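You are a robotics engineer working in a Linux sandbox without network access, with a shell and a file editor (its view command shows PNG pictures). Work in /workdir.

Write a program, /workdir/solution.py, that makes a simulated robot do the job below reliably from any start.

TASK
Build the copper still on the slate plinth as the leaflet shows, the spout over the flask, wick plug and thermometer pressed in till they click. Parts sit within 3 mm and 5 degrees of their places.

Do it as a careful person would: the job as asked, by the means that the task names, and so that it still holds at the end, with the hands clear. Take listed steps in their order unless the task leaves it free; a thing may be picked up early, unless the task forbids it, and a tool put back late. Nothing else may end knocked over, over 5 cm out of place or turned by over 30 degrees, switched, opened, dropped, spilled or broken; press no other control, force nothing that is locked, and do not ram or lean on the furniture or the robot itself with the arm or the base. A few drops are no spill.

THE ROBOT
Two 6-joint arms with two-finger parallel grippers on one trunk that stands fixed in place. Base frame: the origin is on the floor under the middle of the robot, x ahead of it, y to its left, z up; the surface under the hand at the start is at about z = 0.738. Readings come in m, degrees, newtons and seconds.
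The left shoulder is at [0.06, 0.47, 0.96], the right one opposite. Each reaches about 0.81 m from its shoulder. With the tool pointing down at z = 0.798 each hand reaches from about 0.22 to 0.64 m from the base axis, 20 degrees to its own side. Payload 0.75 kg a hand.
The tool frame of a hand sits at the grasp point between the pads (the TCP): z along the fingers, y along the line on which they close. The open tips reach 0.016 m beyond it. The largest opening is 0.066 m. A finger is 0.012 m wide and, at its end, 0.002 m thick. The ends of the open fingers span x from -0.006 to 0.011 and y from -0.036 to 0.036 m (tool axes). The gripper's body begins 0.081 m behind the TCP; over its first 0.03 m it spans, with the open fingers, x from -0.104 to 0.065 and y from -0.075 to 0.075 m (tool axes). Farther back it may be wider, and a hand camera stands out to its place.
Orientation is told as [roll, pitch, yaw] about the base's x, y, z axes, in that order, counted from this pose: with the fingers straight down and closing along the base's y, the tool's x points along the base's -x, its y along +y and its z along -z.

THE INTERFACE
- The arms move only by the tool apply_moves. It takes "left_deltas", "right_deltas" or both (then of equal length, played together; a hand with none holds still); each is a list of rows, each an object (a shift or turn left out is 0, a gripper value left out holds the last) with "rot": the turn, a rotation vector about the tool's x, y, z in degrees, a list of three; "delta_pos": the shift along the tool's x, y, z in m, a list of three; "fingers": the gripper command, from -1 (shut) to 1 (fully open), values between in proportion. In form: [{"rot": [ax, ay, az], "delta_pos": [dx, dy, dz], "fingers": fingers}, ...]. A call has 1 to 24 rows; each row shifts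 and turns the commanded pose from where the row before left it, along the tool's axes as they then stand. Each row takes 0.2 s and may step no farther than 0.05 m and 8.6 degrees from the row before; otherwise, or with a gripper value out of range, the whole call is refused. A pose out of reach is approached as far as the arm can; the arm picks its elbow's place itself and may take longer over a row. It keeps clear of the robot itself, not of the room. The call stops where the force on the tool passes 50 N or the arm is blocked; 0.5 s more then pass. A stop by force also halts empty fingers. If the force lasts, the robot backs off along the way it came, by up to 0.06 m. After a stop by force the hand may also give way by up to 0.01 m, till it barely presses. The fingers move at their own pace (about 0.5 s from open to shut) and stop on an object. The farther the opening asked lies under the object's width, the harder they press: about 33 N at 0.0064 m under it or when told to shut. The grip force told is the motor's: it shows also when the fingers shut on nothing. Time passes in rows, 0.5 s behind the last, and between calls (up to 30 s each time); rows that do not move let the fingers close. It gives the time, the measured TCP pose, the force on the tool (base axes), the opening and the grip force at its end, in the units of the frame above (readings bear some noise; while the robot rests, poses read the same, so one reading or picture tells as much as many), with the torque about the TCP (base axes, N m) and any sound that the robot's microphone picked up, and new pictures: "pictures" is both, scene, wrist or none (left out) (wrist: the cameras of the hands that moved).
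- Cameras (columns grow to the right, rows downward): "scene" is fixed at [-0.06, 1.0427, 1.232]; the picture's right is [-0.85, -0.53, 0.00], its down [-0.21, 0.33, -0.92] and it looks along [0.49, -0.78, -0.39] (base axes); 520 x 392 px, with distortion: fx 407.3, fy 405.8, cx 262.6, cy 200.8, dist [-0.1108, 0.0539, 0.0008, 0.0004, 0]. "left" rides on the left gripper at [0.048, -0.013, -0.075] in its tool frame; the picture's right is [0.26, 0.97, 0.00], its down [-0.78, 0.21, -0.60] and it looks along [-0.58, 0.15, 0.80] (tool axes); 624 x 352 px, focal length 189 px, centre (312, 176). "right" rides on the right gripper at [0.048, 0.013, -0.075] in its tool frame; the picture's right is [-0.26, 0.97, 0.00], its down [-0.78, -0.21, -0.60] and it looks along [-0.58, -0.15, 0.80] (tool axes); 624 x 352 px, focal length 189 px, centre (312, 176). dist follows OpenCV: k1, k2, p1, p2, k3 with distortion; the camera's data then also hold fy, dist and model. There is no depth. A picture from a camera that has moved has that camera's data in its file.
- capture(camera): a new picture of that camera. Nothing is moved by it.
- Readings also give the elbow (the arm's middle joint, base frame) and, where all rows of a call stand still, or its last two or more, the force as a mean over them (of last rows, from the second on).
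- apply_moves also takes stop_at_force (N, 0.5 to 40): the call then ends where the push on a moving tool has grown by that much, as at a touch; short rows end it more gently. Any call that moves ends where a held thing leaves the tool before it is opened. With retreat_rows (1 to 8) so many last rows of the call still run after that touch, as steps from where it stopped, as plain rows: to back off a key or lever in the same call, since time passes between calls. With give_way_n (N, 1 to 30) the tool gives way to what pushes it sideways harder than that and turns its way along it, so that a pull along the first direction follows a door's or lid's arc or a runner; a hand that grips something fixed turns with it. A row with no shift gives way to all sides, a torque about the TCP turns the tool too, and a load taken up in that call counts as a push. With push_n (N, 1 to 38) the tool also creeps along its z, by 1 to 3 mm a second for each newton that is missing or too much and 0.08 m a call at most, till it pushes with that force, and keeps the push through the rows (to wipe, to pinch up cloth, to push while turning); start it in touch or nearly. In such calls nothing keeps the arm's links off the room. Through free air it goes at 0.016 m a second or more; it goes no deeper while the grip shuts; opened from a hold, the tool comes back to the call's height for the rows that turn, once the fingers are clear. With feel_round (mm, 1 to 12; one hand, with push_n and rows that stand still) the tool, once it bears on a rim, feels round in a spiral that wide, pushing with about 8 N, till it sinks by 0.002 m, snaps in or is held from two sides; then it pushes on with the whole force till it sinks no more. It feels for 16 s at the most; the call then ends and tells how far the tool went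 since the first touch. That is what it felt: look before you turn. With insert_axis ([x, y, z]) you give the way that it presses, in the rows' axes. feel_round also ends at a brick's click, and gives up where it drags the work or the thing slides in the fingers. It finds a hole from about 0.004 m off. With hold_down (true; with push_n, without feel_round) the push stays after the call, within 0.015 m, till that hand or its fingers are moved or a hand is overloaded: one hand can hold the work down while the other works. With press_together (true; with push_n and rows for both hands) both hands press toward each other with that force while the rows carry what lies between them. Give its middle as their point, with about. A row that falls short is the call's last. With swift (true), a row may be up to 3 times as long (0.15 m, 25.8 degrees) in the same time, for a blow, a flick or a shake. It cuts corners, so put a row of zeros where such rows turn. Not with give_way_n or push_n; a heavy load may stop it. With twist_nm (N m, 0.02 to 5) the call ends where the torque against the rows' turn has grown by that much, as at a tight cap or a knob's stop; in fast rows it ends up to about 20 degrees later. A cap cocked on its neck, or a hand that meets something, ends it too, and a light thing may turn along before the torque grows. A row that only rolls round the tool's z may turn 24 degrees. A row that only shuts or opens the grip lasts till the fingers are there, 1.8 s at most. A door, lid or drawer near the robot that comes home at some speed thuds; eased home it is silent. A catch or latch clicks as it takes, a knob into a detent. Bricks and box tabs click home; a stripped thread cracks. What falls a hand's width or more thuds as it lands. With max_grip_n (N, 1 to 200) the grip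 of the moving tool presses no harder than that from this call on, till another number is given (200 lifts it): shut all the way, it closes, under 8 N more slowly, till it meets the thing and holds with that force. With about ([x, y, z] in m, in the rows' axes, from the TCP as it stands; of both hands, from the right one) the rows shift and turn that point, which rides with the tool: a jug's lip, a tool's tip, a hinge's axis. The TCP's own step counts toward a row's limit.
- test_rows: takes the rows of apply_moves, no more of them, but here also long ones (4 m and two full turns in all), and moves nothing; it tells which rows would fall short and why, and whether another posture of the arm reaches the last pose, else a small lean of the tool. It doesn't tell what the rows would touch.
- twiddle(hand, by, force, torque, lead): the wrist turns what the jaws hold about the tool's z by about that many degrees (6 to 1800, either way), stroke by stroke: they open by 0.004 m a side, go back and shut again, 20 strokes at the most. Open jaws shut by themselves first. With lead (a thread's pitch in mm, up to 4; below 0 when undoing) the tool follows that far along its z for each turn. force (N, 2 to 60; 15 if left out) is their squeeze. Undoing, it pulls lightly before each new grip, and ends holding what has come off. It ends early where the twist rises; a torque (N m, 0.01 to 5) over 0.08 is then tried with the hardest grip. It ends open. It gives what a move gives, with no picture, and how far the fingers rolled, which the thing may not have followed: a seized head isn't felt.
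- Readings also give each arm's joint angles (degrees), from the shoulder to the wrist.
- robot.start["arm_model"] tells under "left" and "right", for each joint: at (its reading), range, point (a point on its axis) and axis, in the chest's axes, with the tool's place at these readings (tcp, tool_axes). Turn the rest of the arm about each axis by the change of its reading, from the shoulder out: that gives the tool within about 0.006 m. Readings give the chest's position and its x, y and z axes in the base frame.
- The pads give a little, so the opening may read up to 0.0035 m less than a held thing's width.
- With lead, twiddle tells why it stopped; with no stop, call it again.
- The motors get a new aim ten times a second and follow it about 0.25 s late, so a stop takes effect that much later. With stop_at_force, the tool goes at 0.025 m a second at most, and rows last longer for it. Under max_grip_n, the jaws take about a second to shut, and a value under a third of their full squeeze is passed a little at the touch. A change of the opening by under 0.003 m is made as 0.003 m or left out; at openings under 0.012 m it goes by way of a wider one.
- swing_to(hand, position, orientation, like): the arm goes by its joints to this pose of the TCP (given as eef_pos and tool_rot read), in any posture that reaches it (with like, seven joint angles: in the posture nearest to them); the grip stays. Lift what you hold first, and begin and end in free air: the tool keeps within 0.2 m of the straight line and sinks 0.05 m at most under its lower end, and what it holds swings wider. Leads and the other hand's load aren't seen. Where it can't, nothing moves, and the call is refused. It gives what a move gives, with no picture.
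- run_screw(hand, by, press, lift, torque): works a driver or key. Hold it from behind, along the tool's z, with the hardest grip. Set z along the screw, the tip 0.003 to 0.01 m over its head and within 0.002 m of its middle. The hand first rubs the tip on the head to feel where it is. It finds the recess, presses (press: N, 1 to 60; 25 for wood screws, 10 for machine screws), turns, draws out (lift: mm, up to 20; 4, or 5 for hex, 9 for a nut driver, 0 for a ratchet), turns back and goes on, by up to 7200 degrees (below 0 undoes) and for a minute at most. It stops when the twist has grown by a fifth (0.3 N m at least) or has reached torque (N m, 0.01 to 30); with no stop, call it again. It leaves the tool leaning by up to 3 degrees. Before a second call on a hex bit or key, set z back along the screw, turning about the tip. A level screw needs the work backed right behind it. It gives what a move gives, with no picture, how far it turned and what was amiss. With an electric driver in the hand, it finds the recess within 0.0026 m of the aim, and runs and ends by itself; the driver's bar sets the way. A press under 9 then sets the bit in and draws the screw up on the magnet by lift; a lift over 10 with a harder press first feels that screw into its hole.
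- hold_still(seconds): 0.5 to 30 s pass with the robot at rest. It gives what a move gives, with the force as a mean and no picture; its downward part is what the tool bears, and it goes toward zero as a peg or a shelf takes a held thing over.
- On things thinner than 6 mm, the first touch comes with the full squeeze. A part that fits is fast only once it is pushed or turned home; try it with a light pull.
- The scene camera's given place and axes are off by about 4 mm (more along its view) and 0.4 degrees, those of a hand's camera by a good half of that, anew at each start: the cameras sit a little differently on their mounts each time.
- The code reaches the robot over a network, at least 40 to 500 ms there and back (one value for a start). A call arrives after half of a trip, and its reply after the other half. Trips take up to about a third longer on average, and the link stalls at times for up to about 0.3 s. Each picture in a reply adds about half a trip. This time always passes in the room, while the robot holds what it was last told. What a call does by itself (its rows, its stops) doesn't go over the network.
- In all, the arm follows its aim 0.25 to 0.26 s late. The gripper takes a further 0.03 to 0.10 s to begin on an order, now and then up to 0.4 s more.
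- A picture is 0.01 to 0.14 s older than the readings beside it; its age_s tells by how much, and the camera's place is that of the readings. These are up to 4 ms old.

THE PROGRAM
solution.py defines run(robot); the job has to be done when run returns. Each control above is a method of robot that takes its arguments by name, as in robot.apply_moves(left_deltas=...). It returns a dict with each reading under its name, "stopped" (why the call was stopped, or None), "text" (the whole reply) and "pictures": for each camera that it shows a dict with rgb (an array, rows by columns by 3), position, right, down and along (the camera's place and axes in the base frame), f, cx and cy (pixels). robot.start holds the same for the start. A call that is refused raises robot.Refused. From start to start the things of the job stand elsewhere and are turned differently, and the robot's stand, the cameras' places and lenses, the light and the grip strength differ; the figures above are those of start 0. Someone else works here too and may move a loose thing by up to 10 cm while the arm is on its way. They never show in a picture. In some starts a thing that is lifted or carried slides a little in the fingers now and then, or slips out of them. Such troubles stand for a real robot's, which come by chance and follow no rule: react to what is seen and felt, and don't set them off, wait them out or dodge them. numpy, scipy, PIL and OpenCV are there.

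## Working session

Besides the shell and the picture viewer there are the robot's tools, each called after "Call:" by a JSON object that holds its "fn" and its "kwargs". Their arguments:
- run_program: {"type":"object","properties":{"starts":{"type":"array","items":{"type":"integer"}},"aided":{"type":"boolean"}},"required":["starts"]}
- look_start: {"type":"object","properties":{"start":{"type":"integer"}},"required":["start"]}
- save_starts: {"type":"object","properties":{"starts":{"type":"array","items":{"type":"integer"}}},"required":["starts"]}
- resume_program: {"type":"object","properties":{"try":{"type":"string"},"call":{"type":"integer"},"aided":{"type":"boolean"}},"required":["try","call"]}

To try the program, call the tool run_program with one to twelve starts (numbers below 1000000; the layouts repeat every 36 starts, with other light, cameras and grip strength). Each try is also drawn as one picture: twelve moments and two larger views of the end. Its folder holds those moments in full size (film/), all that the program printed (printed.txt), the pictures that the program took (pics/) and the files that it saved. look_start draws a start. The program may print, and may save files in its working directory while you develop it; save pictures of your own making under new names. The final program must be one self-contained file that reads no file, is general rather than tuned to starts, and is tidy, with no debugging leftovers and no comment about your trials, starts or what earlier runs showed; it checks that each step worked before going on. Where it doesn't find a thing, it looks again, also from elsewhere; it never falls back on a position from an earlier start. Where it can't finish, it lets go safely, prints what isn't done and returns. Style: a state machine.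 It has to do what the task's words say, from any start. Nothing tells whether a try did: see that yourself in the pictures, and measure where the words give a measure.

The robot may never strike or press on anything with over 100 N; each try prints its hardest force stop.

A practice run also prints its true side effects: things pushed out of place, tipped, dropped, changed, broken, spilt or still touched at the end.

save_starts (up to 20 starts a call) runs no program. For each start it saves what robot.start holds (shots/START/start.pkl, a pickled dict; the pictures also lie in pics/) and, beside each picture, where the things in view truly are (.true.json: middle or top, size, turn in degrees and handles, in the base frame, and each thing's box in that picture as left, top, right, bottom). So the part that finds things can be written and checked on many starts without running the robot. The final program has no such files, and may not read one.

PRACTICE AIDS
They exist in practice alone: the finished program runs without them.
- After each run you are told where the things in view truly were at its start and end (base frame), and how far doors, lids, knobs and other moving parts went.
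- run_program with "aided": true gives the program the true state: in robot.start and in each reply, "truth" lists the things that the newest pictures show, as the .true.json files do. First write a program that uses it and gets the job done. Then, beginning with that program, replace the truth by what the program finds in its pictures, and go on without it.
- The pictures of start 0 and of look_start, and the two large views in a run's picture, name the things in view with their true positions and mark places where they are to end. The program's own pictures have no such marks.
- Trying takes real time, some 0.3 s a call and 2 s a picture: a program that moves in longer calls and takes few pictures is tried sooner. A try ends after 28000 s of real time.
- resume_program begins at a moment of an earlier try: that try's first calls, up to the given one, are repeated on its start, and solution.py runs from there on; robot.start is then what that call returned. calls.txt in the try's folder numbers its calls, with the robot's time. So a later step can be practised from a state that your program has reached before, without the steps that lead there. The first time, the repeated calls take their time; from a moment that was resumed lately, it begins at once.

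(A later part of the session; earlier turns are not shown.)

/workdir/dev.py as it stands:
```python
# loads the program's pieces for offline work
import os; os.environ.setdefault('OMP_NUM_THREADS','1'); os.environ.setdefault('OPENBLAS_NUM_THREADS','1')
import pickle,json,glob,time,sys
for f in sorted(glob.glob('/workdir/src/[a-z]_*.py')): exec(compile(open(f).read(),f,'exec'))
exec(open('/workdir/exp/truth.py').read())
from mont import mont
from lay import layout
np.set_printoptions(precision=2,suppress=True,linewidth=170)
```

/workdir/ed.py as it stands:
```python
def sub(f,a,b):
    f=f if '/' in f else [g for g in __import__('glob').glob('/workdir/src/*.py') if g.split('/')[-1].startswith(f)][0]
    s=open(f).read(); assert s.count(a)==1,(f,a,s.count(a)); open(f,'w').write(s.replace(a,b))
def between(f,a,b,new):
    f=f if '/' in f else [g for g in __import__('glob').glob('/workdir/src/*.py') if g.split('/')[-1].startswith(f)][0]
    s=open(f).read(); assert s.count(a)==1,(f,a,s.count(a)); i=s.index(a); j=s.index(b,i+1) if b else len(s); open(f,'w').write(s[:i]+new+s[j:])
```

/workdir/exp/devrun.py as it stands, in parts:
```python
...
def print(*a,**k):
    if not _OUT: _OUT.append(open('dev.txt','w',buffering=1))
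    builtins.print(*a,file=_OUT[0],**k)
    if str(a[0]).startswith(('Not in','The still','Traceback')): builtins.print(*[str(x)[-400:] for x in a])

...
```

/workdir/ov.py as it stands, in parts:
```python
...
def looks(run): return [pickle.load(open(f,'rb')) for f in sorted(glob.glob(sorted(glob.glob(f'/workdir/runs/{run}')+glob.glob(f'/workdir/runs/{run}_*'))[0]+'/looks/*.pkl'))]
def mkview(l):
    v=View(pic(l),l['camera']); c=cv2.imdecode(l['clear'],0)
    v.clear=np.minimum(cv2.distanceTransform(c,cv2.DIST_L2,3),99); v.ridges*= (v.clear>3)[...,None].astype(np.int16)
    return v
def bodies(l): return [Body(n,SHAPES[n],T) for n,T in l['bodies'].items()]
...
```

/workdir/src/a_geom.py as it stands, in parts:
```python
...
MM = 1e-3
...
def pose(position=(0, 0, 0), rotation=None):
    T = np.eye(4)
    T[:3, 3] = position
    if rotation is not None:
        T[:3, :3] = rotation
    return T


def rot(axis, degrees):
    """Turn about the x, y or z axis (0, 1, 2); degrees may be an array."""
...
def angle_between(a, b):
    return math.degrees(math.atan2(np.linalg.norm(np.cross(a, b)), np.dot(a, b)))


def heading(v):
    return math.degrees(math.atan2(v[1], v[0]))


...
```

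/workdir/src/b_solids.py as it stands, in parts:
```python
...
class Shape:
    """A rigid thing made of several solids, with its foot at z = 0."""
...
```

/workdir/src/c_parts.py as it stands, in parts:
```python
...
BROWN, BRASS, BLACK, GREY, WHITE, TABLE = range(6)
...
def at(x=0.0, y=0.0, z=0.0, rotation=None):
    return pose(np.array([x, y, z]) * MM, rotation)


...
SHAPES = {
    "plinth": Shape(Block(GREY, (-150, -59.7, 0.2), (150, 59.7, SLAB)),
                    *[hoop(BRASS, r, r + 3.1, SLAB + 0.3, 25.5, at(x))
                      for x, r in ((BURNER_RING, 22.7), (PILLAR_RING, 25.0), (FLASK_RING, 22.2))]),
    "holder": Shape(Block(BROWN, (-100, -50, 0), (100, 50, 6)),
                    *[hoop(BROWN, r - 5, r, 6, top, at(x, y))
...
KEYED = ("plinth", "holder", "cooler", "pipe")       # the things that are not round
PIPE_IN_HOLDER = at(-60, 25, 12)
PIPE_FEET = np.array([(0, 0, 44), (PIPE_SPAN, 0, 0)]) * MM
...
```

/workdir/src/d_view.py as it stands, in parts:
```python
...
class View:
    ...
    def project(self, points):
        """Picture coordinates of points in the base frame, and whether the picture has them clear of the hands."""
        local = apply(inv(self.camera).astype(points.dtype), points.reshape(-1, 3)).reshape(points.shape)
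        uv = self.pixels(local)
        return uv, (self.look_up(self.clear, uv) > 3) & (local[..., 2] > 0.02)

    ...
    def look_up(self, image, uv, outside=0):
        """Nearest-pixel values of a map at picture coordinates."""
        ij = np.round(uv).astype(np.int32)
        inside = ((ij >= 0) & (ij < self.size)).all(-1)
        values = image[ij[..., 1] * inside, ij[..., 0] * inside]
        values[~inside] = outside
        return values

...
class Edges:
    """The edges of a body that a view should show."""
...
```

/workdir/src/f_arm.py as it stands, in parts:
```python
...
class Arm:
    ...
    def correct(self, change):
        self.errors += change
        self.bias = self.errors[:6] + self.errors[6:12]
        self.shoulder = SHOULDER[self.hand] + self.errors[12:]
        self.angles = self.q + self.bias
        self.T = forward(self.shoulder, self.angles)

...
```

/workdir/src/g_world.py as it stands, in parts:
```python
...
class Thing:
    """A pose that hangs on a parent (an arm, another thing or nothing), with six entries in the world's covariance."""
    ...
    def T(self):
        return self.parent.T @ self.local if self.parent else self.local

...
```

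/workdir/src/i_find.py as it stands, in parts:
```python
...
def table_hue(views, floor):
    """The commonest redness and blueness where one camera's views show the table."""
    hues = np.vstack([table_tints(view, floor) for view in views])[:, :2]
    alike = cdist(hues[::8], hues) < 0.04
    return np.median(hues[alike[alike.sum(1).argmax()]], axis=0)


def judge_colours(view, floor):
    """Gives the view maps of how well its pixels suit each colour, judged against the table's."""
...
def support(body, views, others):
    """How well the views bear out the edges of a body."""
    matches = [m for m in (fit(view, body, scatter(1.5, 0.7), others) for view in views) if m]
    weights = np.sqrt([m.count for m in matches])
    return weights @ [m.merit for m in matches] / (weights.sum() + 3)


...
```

```bash
cd /workdir && cat src/h_plan.py
```

```text
# ---------------------------------------------------------------- keeping clear

PLATFORM = np.array([(-1.0, -1.0, 0.0), (0.175, 1.0, 0.84)])
SHOULDER_RADIUS = 0.095
FAR = 0.03
PUSHING_OPENING = 0.011
DRAG_RADIUS = 0.088     # the mean distance of the plinth's friction from its middle


class Space:
    """What one arm, with its fingers so far open, has to keep clear of."""

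    def __init__(self, world, arm, opening, bodies, load=None, partner_at=()):
        self.arm, self.bodies, self.floor, self.ground = arm, bodies, world.floor, world.ground
        self.points = np.vstack(both_fingers(FINGER_POINTS, opening))
        if load:
            points = load.shape.points
            self.points = np.vstack([self.points, apply(inv(arm.T) @ load.T, points[::1 + len(points) // 90])])
        partner, self.partner = world.other(arm), np.zeros((0, 4))
        fingers = np.vstack(both_fingers(np.array([(3, 4, 4), (0, 10, -22), (0, 15, -55)]) * MM, partner.opening))
        for q in partner_at:
            self.partner = np.vstack([self.partner, np.column_stack(partner.body_balls(q)),
                                      np.c_[apply(forward(partner.shoulder, q), fingers), [0.016, 0.022, 0.03] * 2]])

    def gaps(self, q):
        """For each row of joint angles the distance to each obstacle, up to FAR."""
        T = forward(self.arm.shoulder, q)
        middles, radii = self.arm.body_balls(q)
        points = np.concatenate([self.points @ np.swapaxes(T[:, :3, :3], 1, 2) + T[:, None, :3, 3], middles], 1)
        radii = np.r_[np.zeros(len(self.points)), radii + 4 * MM] * np.ones((len(q), 1))
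        as_read = points + (forward(SHOULDER[self.arm.hand], q - self.arm.bias) - T)[:, None, :3, 3]    # where the robot takes them to be
        columns = [points[..., 2] - self.floor - radii, box_distance(points, *PLATFORM) - radii,
                   box_distance(as_read, *PLATFORM) - radii - 6 * MM,
                   (np.linalg.norm(points - self.arm.shoulder, axis=2) - radii)[:, :-4] - SHOULDER_RADIUS]
        spots, radii = points.reshape(-1, 3), radii.ravel()
        if self.ground:
            columns.append(self.ground.distance(spots) - radii)
        if len(self.partner):
            columns.append((cdist(spots, self.partner[:, :3]) - self.partner[:, 3]).min(1) - radii - 0.012)
        spans = cdist(spots, np.reshape([body.middle for body in self.bodies], (-1, 3))) - radii[:, None]
        for body, span in zip(self.bodies, spans.T):
            gap = np.full(len(spots), FAR)
            k = np.flatnonzero(span < body.shape.radius + FAR)
            gap[k] = body.shape.distance(apply(inv(body.T), spots[k]), radii[k] + FAR) - radii[k]
            columns.append(gap)
        return np.minimum(np.stack([c.reshape(len(q), -1).min(1) for c in columns], 1), FAR)

    def route(self, goal, care=1.0):
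        """Joint angles to pass, in straight joint moves, from where the arm stands to the goal, if there is a way.

        The clearance that is kept goes with care."""
        arm, ends = self.arm, np.array([self.arm.angles, goal])
        poses, end_gaps = forward(arm.shoulder, ends), self.gaps(ends)
        nodes = list(ends)
        for q, T in zip(ends, poses):
            back = unit((arm.shoulder - T[:3, 3]) * [1, 1, 0])
            moves = [(4, 0), (8, 0), (13, 0), (19, 0), (26, 0), (5, 5), (10, 5), (17, 8), (25, 10), (3, 12), (12, 16)]
            nodes += list(arm.solve_near(np.array([shifted(T, (a * UP + b * back) / 100) for a, b in moves]), q))
            for wrist in (ends[0, 3:], ends[1, 3:], (0, 45, ends[0, 5]), (0, 45, ends[1, 5])):
                nodes += [np.r_[q[0], -25, 105, wrist], np.r_[q[0], -20, 70, wrist]]
        nodes = np.array([q for q in nodes if np.isfinite(q).all()])

        def clear(qs):
            T = forward(arm.shoulder, qs)
            away = cdist(T[:, :3, 3], poses[:, :3, 3]) + 0.001 * np.abs(qs[:, None, 3:] - ends[:, 3:]).max(2)
            need = np.minimum((np.minimum(0.7 * end_gaps, end_gaps - MM) + 0.15 * care * away[..., None]).min(1), 0.022 * care)
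            return (self.gaps(qs) >= need).all(1)

        nodes = nodes[np.r_[True, True, clear(nodes[2:])]]
        spans = np.abs(nodes[:, None] - nodes) * [1.0, 1.0, 0.7, 0.35, 0.35, 0.25]
        costs, tested = np.linalg.norm(spans, axis=2) + 8.0, set()
        costs += 60.0 * (nodes[:, None, 4] * nodes[:, 4] < 0) * (1 + 2 * (np.minimum(
            *np.meshgrid(*[forward(arm.shoulder, nodes)[:, 2, 3]] * 2)) < self.floor + 0.25))
        while True:
            lengths, before = dijkstra(costs, indices=1, return_predecessors=True)
            if not np.isfinite(lengths[0]):
                return None
            path = [0]
            while path[-1] != 1:
                path.append(before[path[-1]])
            for i, j in zip(path, path[1:]):
                if (i, j) not in tested:
                    tested.add((i, j))
                    if not clear(np.linspace(nodes[i], nodes[j], 4 + int(spans[i, j].sum() / 1.5))[1:-1]).all():
                        costs[i, j] = costs[j, i] = np.inf
                        break
            else:
                return nodes[path[1:]]


def strain(arm, q):
    """The cost of joint angles near their limits, a stretched elbow, a straight wrist or a shunned posture."""
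    shunned = sum(4 * np.exp(-np.sum((q - bad) ** 2, -1) / 20 ** 2) for bad in arm.shunned)
    q = q - arm.bias
    room = np.minimum(q - Q_LOW, Q_HIGH - q) / [15, 12, 22, 25, 12, 20]
    room = np.concatenate([room, (np.abs(q[..., 4:5]) - 7) / 25], -1)
    return np.where((room > 0).all(-1), (2.5 * np.maximum(1 - room, 0) ** 2).sum(-1) + shunned, np.inf)


# ---------------------------------------------------------------- choosing grips and ways

PITCHES = np.array([-115, -100, -88, -76, -66, -56, -45, -30, -15, 0, 12, 24, 36, 46, 55, 63, 70, 77, 84, 92, 100, 115, 130, 142, 155])
TURNS = np.r_[0:360:15, 7, 22, 158, 173, 187, 202, 338, 353]


def grips(step):
    """Tool poses in the part's frame, by pitch about the line of the pads and turn about the part's axis."""
    R = rot(2, TURNS)[None] @ (rot(0, np.array([90, -90])) if step.endwise else rot(1, 180 - PITCHES))[:, None]
    G = np.zeros(R.shape[:2] + (4, 4))
    G[..., :3, :3], G[..., 3, 3] = R, 1.0
    G[..., :3, 3] = (step.band * UP - R @ pad_point(step) / MM) * MM
    return G


def pad_point(step):
    """Where the part's axis passes between the pads, in the tool frame."""
    return np.array([3.6 - 0.07 * step.reach, 0, 16 - step.reach]) * MM


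def open_for(step):
    return min(WIDEST, (step.width + step.play) * MM)


def levelled(step, T, arm):
    """The same pose of a round part, told with its y axis level and, if it stands, across the arm."""
    if step.keyed:
        return T
    level = np.cross(UP, T[:3, 2] if abs(T[2, 2]) < 0.97 else T[:3, 3] - arm.shoulder)
    return T @ pose(rotation=rot(2, heading(T[:3, :3].T @ level) - 90))


def rate(space, tools, rise):
    """Cost and joint angles (for both ways of the wrist) of tool poses that are reached from above."""
    arm = space.arm
    qs = [arm.solve(tools + np.outer([0, 0, s * rise, 0], [0, 0, 0, 1])) for s in (0, 0.35, 1)]
    lean = np.degrees(np.arccos(np.clip(-tools[..., 2, 2], -1, 1)))
    cost = strain(arm, qs[0]) + 0.5 * strain(arm, qs[2]) + (lean[..., None] / 55) ** 2
    cost[~(np.ptp(qs, axis=0).max(-1) < 40)] = np.inf
    for q, least in zip(qs, (1.0 * MM, 1.0 * MM, 6 * MM)):
        k = np.isfinite(cost)
        if k.any():
            gaps = space.gaps(q[k])
            crowding = (1.2 * np.maximum(1 - gaps / 0.016, 0) ** 3).sum(1)
            cost[k] += np.where(gaps.min(1) > least, crowding, np.inf)
    return cost, qs[0]


@dataclass
class Leg:
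    """One move of a part by one arm."""
    step: Step
    arm: Arm
    cost: float = np.inf
    grip: np.ndarray = None         # the tool's pose in the part's frame
    pick: np.ndarray = None         # joint angles at the pick
    place: np.ndarray = None        # and at the goal
    onto: Thing = None              # what the part is put on
    goal: np.ndarray = None         # its pose on that, unless it goes to its seat

    @property
    def final(self):
        return self.goal is None


def pick_rise(step, T=np.eye(4)):
    """From how high the fingers come down on the part at that pose."""
    top = (SHAPES[step.name].points @ T[2, :3]).max()
    return top + (step.reach + 22.5 - step.band * T[2, 2]) * MM


def seat_rise(step, T):
    return max((step.depth + step.over + 26) * MM, pick_rise(step, T))


def pair(step, arm, picks, places):
    """The best pick and place that share a grip."""
    (c0, q0), (c1, q1) = picks, places
    best = Leg(step, arm)
    risks = step.risk + 3.0 * (step.name == "pipe") * np.cos(np.radians(TURNS)) ** 2     # it can swing between the pads
    for p in range(len(c0)):
        a, b = np.argwhere(np.isfinite(c0[p])), np.argwhere(np.isfinite(c1[p]))
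        if len(a) and len(b):
            qa, qb = q0[p][tuple(a.T)], q1[p][tuple(b.T)]
            cost = c0[p][tuple(a.T)][:, None] + 1.3 * c1[p][tuple(b.T)] + 1.5 * (a[:, 1:] != b[:, 1]) + risks[a[:, :1]]
            cost += cdist(qa[:, 3:], qb[:, 3:], "cityblock") / 250 + np.abs(qa[:, 3:] - REST[3:]).sum(1)[:, None] / 400
            if step.keyed:
                cost[a[:, :1] != b[:, 0]] = np.inf
            i, j = np.unravel_index(np.argmin(cost), cost.shape)
            if cost[i, j] < best.cost:
                best = Leg(step, arm, cost[i, j], grips(step)[p, a[i, 0]], qa[i], qb[j])
    return best


def room(world, points, *without):
    """How far the table is free round each point, but for some things."""
    taken = np.vstack([apply(b.T, b.shape.points[::3]) for b in world.bodies(*without)])
    return np.minimum(cKDTree(taken[:, :2]).query(points[:, :2])[0], world.ground.room_at(points))


def free_spots(world, step, count=7):
    """Places on the table, within reach of both arms, where the part can be put down."""
    thing = world.things[step.name]
    spots = np.stack(np.meshgrid(np.arange(0.23, 0.62, 0.015), np.arange(-0.33, 0.34, 0.015), [world.floor]), -1).reshape(-1, 3)
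    free = room(world, spots, thing) - thing.shape.high[1]
    reach = np.max([np.linalg.norm((spots - arm.shoulder)[:, :2], axis=1) for arm in world.arms], axis=0)
    merit = np.where(free > 0.018, np.minimum(free, max(0.05, thing.shape.radius)) - 0.3 * reach, -np.inf)
    chosen = []
    while len(chosen) < count and np.isfinite(merit.max()):
        chosen.append(spots[np.argmax(merit)])
        merit[np.linalg.norm(spots - chosen[-1], axis=1) < 0.055] = -np.inf
    return chosen


def rests(world, step):
    """Poses in which the part stays put on its way, each with what it then rests on."""
    thing, holder, ways = world.things[step.name], world.things["holder"], [np.eye(4)] * (step.name != "pipe")
    if step.name == "pipe" or step.clicks or not upright(thing.T):
        ways += [way for way in resting_poses(step.name) if -0.55 < way[2, 2] < 0.1]
    turns = [pose(rotation=R) for R in rot(2, np.arange(0, 360, 30))]
    ways = [each @ way for way in ways for each in (turns[::2] if step.keyed or not upright(way) else turns[:1])]
    places = [(holder.T @ PIPE_IN_HOLDER @ each, holder) for each in turns[2:-1] if step.name == "pipe" and holder.known]
    for T, onto in places + [(shifted(way, spot), world.table) for way, spot in product(ways, free_spots(world, step))]:
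        if upright(T) and not step.keyed or room(world, apply(T, thing.shape.points[::5]), thing, onto).min() > 0.018:
            yield T, onto


def seat_pose(world, step):
    """Where the part is to sit, on the parts as they stand."""
    things = world.things
    T = pose((things[step.base].T @ step.seat)[:3, 3], things["plinth"].T[:3, :3])
    if step.name == "pipe":
        span = apply(things["coil"].T, [0, 0, 0.094]) - T[:3, 3]
        T[:3, :3] = rot(2, heading(span))
        T[:3, 3] += T[:3, 0] * (np.linalg.norm(span[:2]) - PIPE_SPAN * MM) / 2
    return T


def drawn_place(world, step):
    """Where the leaflet has the part, on the plinth as it stands."""
    below = next((other for other in STEPS if other.name == step.base), None)
    return (drawn_place(world, below) if below else world.things["plinth"].T) @ step.seat


def options(world, step, T, rise, others):
    """For each arm the costs and joint angles of all grips on the part at that pose, among the other bodies."""
    bodies = others + [world.things[step.name].body.at(T)]
    return [rate(Space(world, arm, open_for(step), bodies), levelled(step, T, arm) @ grips(step), rise) for arm in world.arms]


def foreseen(world, step, done):
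    """The bodies round the step's part as they will stand when some other steps are done."""
    places = {other.name: drawn_place(world, other) for other in done if not world.things[other.name].built}
    return [body.at(places.get(body.name, body.T)) for body in world.bodies(world.things[step.name])]


def plan(world, step, aside=False):
    """The next leg of a part's way to its seat: straight there, or aside to a spot where it is gripped anew."""
    thing = world.things[step.name]
    kinds = step.kinds(head_down=thing.T[2, 2] < -0.9)
    now, then = world.bodies(thing), foreseen(world, step, STEPS[:ORDER[step.name]])
    seat = drawn_place(world, step) if aside else seat_pose(world, step)

    def rated(T, rise, others):
        return [options(world, kind, T, rise(kind, T), others) for kind in kinds]

    def best(picks, places):
        return min((pair(kind, arm, a, b) for kind, *both in zip(kinds, picks, places)
                    for arm, a, b in zip(world.arms, *both)), key=lambda each: each.cost)

    def by_grip(costs):
        return np.concatenate([kind.risk / 2 + cost.min(2 if step.keyed else (1, 2)).ravel()
                               for kind, both in zip(kinds, costs) for cost, _ in both])

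    picks, seats = rated(thing.T, pick_rise, now), rated(seat, seat_rise, then)
    legs = [] if aside else [replace(best(picks, seats), onto=world.things[step.base])]
    stops = [(rest, onto, rated(rest, pick_rise, now)) for rest, onto in rests(world, step)] if aside or legs[0].cost > 6 else []
    if stops:
        tolls = np.array([7.0 if step.keyed and not upright(rest) else 1.5 for rest, _, _ in stops])
        onward = np.array([best(rated(rest, pick_rise, then) if aside else there, seats).cost for rest, _, there in stops])
        holds = np.array([by_grip(there) for _, _, there in stops])
        hops = np.array([(hold + holds).min(1) for hold in holds]) + tolls + 3
        for _ in range(2):
            onward = np.minimum(onward, (hops + onward).min(1))
        for (rest, onto, there), further in zip(stops, tolls + onward):
            leg = best(picks, there)
            legs.append(replace(leg, cost=0.55 * leg.cost + further, onto=onto, goal=inv(onto.T) @ rest))
    leg = min(legs, key=lambda each: each.cost, default=None)
    if leg is None or not np.isfinite(leg.cost):
        raise Trouble(f"no grip takes the {step.name} to its place")
    leg.grip = inv(thing.T) @ levelled(step, thing.T, leg.arm) @ leg.grip
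    return leg


def in_the_way(world, step):
    """Later steps whose parts have to go aside now: they hem in this step's part, or the growing still will hem them in."""
    def pick_cost(each, others):
        return min(20.0, *(cost.min() for kind in each.kinds()[1:]
                           for cost, _ in options(world, kind, world.things[kind.name].T, pick_rise(kind), others)))

    part = world.things[step.name]
    cost = pick_cost(step, world.bodies(part))
    for later in STEPS[ORDER[step.name] + 1:]:
        thing = world.things[later.name]
        if thing.known and not thing.built:
            if cost > 9 and pick_cost(step, world.bodies(part, thing)) < cost - 6:
                yield later
            elif (pick_cost(later, foreseen(world, later, STEPS[:ORDER[later.name]])) > 9 and
                  pick_cost(later, foreseen(world, later, [step])) > pick_cost(later, world.bodies(thing)) + 1):
                yield later


def flat(points):
    """The x and y of points as complex numbers."""
    return points[..., 0] + 1j * points[..., 1]


def towed(places, rings, shifts):
    """The plinth's places (middle and direction, both flat) after each ring was pulled by each shift; it trails behind."""
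    middle, way, rings = places[..., 0, None, None], places[..., 1, None, None], rings[:, None]
    pin = middle + rings * way + shifts
    for _ in range(6):
        way = way * np.exp(1j * (shifts / way).imag * rings / (DRAG_RADIUS ** 2 + rings ** 2) / 6)
    return np.stack([pin - rings * way, way], -1)


def plan_tow(world, home):
    """The first of one or two legs that bring the plinth's rings into better reach, if that is worth it.

    The plinth stays near its home pose."""
    plinth, rings = world.things["plinth"], np.array([tow.seat[0, 3] for tow in TOWS])
    now, home, outline = flat(plinth.T.T[[3, 0]]), flat(home.T[[3, 0]]), flat(plinth.shape.solids[0].creases[::5])

    def hardship(places, leeway=1.0):
        reach = np.min([abs(places[..., :1] + places[..., 1:] * rings - flat(arm.shoulder)) for arm in world.arms], axis=0)
        reach[..., 0] += 0.04 * ramp(reach[..., 0] - reach[..., 1], 0.085, 0.12)    # the hand has to come round the pillar
        strayed = np.maximum(abs(places[..., 0] - home[0]) / 0.044, abs(np.angle(places[..., 1] / home[1], True)) / 26)
        return np.where(strayed > leeway, np.inf, np.sum((np.maximum(reach - [0.62, 0.63, 0.64], 0) / 0.02) ** 2, -1))

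    def room_round(places):
        points = places[..., :1] + places[..., 1:] * outline
        return room(world, np.c_[points.real.ravel(), points.imag.ravel(), np.zeros(points.size)], plinth).reshape(points.shape)

    def fits(places):
        return (room_round(places) > np.minimum(room_round(now) - 0.002, 0.012)).all(-1)

    picks = [[rate(Space(world, arm, open_for(tow), world.bodies()), plinth.T @ tow.seat @ grips(tow), pick_rise(tow))
              for arm in world.arms] for tow in TOWS]
    handy = np.array([[cost.min() < 5.5 for cost, _ in both] for both in picks])
    firsts = towed(now, rings, 0.08 * flat(disc(33)))
    which, shift = np.nonzero(handy.any(1)[:, None] & np.isfinite(hardship(firsts)) & fits(firsts) & fits((firsts + now) / 2))
    firsts, shifts = firsts[which, shift], 0.08 * flat(disc(11))
    seconds = towed(firsts, rings[handy.any(1)], shifts)
    costs = hardship(seconds) + 4 * (shifts != 0) + 0.02 * hardship(firsts)[:, None, None]
    worth = costs < hardship(now, 1.08) - (3 if plinth.moved else 10)
    worth[worth] = fits(seconds[worth])
    costs = costs.min((1, 2), where=worth, initial=np.inf)
    for k in np.argsort(costs)[:min(np.isfinite(costs).sum(), 30)]:
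        tow, (middle, way) = TOWS[which[k]], firsts[k]
        goal = pose([middle.real, middle.imag, world.floor], rot(2, np.angle(way, True)))
        for arm, pick in compress(zip(world.arms, picks[which[k]]), handy[which[k]]):
            space = Space(world, arm, open_for(tow), world.bodies(plinth))
            leg = pair(tow, arm, pick, rate(space, goal @ tow.seat @ grips(tow), pick_rise(tow)))
            if np.isfinite(leg.cost) and np.abs(leg.place - leg.pick).max() < 60:
                return replace(leg, grip=tow.seat @ leg.grip, onto=world.table, goal=inv(world.table.T) @ goal)
    return None


def plan_carry(world, step, arm, goal, rise):
    """The turn about its axis with which the held part is best put at the goal, and the joint angles there."""
    thing = arm.load
    hold, across = inv(thing.local), (inv(goal) @ levelled(step, goal, arm))[:3, 1]
    spins = [0.0] if step.keyed else np.arange(0, 360, 7.5) + heading(across) - heading(hold[:3, 1])
    spins = np.array([pose(rotation=rot(2, a)) for a in spins])
    space = Space(world, arm, open_for(step), world.bodies(thing))
    cost, q = rate(space, goal @ spins @ hold, rise)
    cost = cost + np.abs(q - arm.angles)[..., 3:].sum(-1) / 300 + 1.2 * (q[..., 4] * arm.angles[4] < 0)
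    i, j = np.unravel_index(np.argmin(np.nan_to_num(cost, nan=np.inf)), cost.shape)
    if not np.isfinite(cost[i, j]):
        raise Trouble(f"the {step.name} can't be set down as it is held")
    return spins[i], q[i, j]


def plan_push(world, step):
    """The arm and the joint angles with which the finger tips best press on a plug's head."""
    tools = seat_pose(world, step) @ grips(replace(step, band=step.head + step.depth, reach=0))
    rated = [(arm, *rate(Space(world, arm, PUSHING_OPENING, world.bodies(world.things[step.name])), tools, 0.03))
             for arm in world.arms]
    arm, cost, q = min(rated, key=lambda each: each[1].min())
    if not np.isfinite(cost.min()):
        raise Trouble(f"no hand can press on the {step.name}")
    return arm, q.reshape(-1, 6)[cost.argmin()]


def viewpoints(space, point, slant, others):
    """Joint angles and places from which an arm's camera sees a point, best first.

    It should look down by about slant, and another way than from the other places."""
    arm = space.arm
    d, high, around, roll = (a.ravel() for a in np.meshgrid(
        [0.15, 0.18, 0.22, 0.27, 0.33, 0.4, 0.48], [10, 22, 35, 50, 65, 78], np.arange(0, 360, 18), [0, -35, 35, 90, -90, 140, 220]))
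    R = rot(2, around) @ rot(1, 90 + high) @ rot(2, 90 + roll)
    cameras = np.tile(np.eye(4), (len(d), 1, 1))
    cameras[:, :3, :3], cameras[:, :3, 3] = R @ rot(0, -20), point - d[:, None] * R[:, :, 2]
    q = arm.solve(cameras @ inv(arm.camera.local))
    cost = d / 0.07 + ((high - slant) / 30) ** 2
    for eye in others:
        alike = R[:, :, 2] @ unit(point - eye)
        cost += 1.2 * (R[:, :2, 2] @ unit((point - eye)[:2])) ** 2 + 3.0 * ramp(alike, 0.8, 1.0)
    cost = cost[:, None] + strain(arm, q) + np.abs(q[..., 3:] - REST[3:]).sum(-1) / 150 + 2.0 * (q[..., 4] < 0)
    order = np.argsort(np.nan_to_num(cost, nan=np.inf).ravel())[:np.isfinite(cost).sum()]
    for start in range(0, min(len(order), 800), 80):
        batch = order[start:start + 80]
        for k in batch[space.gaps(q.reshape(-1, 6)[batch]).min(1) > 0.024]:
            yield q.reshape(-1, 6)[k], cameras[k // 2, :3, 3]
```

```bash
cd /workdir && cat > e.py <<'E'
from ed import *
sub('c_','''PIPE_IN_HOLDER =''','''SPOUT = Shape(*SHAPES["cooler"].solids[1:])
PIPE_IN_HOLDER =''')
sub('i_','''@dataclass
class Find:''','''def find_spout(world, view):
    """Spins the cooler about its axis to where a view from above shows its spout; False if it shows none."""
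    cooler, spins = world.things["cooler"], np.r_[-180:-21:3, -21:21, 21:180:3]
    if angle_between(view.camera[:3, 3] - cooler.T[:3, 3], cooler.T[:3, 2]) > 50:
        return False
    judge_colours(view, world.floor)
    scores = -0.05 * abs(spins) + (spins == 0)
    for k, R in enumerate(rot(2, spins)):
        body = cooler.body.at(cooler.T @ pose(rotation=R))
        edges = Edges(view, replace(body, shape=SPOUT), world.bodies(cooler) + [body])
        brass = view.look_up(view.colours[..., BRASS], view.project(edges.points - 2 * MM * edges.across)[0])
        scores[k] += np.sum(edges.support(view) * (0.3 + 0.7 * brass) - 0.15)
    if scores.max() < 5:
        return False
    cooler.correct(np.r_[np.zeros(5), math.radians(spins[scores.argmax()])])
    return True


@dataclass
class Find:''')
E
python e.py; cat > t20.py <<'E'
# find_spout on recorded looks, from wrong spins
from ov import *
import types
runs=sorted(r for r in os.listdir('runs') if r[:3] in('024','025','029','030','031','036') and os.path.isdir(f'runs/{r}/looks'))
for run in runs[int(sys.argv[1])::2]:
    L=looks(run); hue={}; o=[]
    C=[l for l in L if l['step']=='cooler' and l['state'] in('approach','lift','carry','align','check') and 'cooler' in l['truth'] and 'cooler' in l['bodies']]
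    if not C: continue
    for h in('left','right'): hue[h]=table_hue([mkview(l) for l in L if l['hand']==h][::8],C[0]['floor'])
    for l in C:
        v=mkview(l); v.arm=types.SimpleNamespace(hue=hue[l['hand']]); bs=bodies(l); c=[b for b in bs if b.name=='cooler'][0]; r=[]
        for s in (0,13):
            th=Thing('cooler',None,c.T@pose(rotation=rot(2,s)),0)
            W=types.SimpleNamespace(things={'cooler':th},floor=l['floor'],bodies=lambda t:[b for b in bs if b is not c])
            r.append('%.0f'%((heading(l['truth']['cooler'][:3,0])-heading(th.T[:3,0])+180)%360-180) if find_spout(W,v) else '.')
        o.append(l['state'][:2]+l['hand'][0]+':'+'/'.join(r))
    print(run[:3]+run[9:],*o,flush=True)
E
(python t20.py 0 >o1.txt & python t20.py 1 >o2.txt; wait); cat o1.txt o2.txt
```

```text
02440 apr:./. lir:./. car:./. all:./. alr:./. all:./. chr:./. chl:./.
02573 apr:-2/-2 lir:-0/-0 car:1/1 all:./. alr:1/1 all:./. chr:0/0 chl:./.
02975 apr:./. apr:./. lir:-0/-0 car:0/0 all:./. alr:-0/-0 all:./. chr:0/0 chl:./.
02978 apr:-1/-1 lir:-1/-1 car:-1/-1 chr:-2/-2 apl:-0/-0 lil:0/0 cal:-1/-1 alr:./. all:-0/-0 alr:./. chl:-0/-0 chr:./.
03080 apr:-1/-1 lir:-2/-2 car:-1/-1 all:./. alr:-1/-1 all:./. chr:-2/-2 chl:./.
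03091 apr:./. lir:./. car:./. all:./. alr:./. all:./. chr:1/. chl:./.
031104 apr:-0/-0 lir:1/. car:./. all:./. alr:./. all:./. chr:0/0 chl:./.
03181 apr:-1/-1 lir:./. car:./. all:./. alr:./. all:./. chr:-0/-0 chl:./.
03690 apr:./. lir:./. apr:./. lir:0/0 car:5/1 chr:./. apr:-1/0 lir:-0/-0 car:0/1 all:./. alr:1/2 all:./. chr:1/2 chl:./.
02438 apr:-1/. lir:-0/-0 car:-0/-0 all:./. alr:-1/-1 all:./. chr:0/0 chl:./.
02441 apr:-0/-0 lir:-1/-1 car:-1/-1 all:./. alr:-0/-0 all:./. chr:-1/-1 chl:./.
02572 apl:0/0 lil:-1/-1 cal:-1/-1 alr:./. all:-0/-0 alr:./. chl:-0/-0 chr:./.
02579 apr:-1/-1 lir:./. car:./. all:./. alr:./. all:0/0 apl:1/1 lil:./. cal:./. chl:0/0
02977 apr:-1/-1 lir:-1/-1 car:-2/-2 all:./. alr:-1/-1 all:./. chr:-1/-1 chl:./.
02979 apr:-1/-1 lir:./. car:./. all:./. alr:./. all:./. chr:0/0 chl:./.
03088 apr:-0/-0 lir:0/0 car:-0/-0 all:./. alr:-0/-0 all:./. chr:0/0 chl:./.
03093 apr:-1/-1 lir:./. car:./. all:./. alr:./. all:./. chr:-0/-0 chl:./.
03180 apr:-1/-1 lir:-2/-2 car:-1/-1 all:./. alr:-1/-1 all:./. chr:-2/-2 chl:./.
03186 apr:-2/-2 lir:-1/-1 car:-1/-1 all:./. alr:-1/-1 all:./. chr:-0/-0 chl:./.
03687 apr:0/0 lir:./. car:0/0 all:./. alr:-0/-0 all:./. chr:1/1 chl:./.
03692 apr:./. lir:./. apr:-1/-1 lir:./. car:./. chr:1/1 apr:./. lir:./. car:./. all:./. alr:./. all:./. chr:./. chl:./.
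03695 apr:-1/-2 lir:-1/-1 car:-1/-1 all:./. alr:-0/-0 all:./. chr:-1/-1 chl:./.
```

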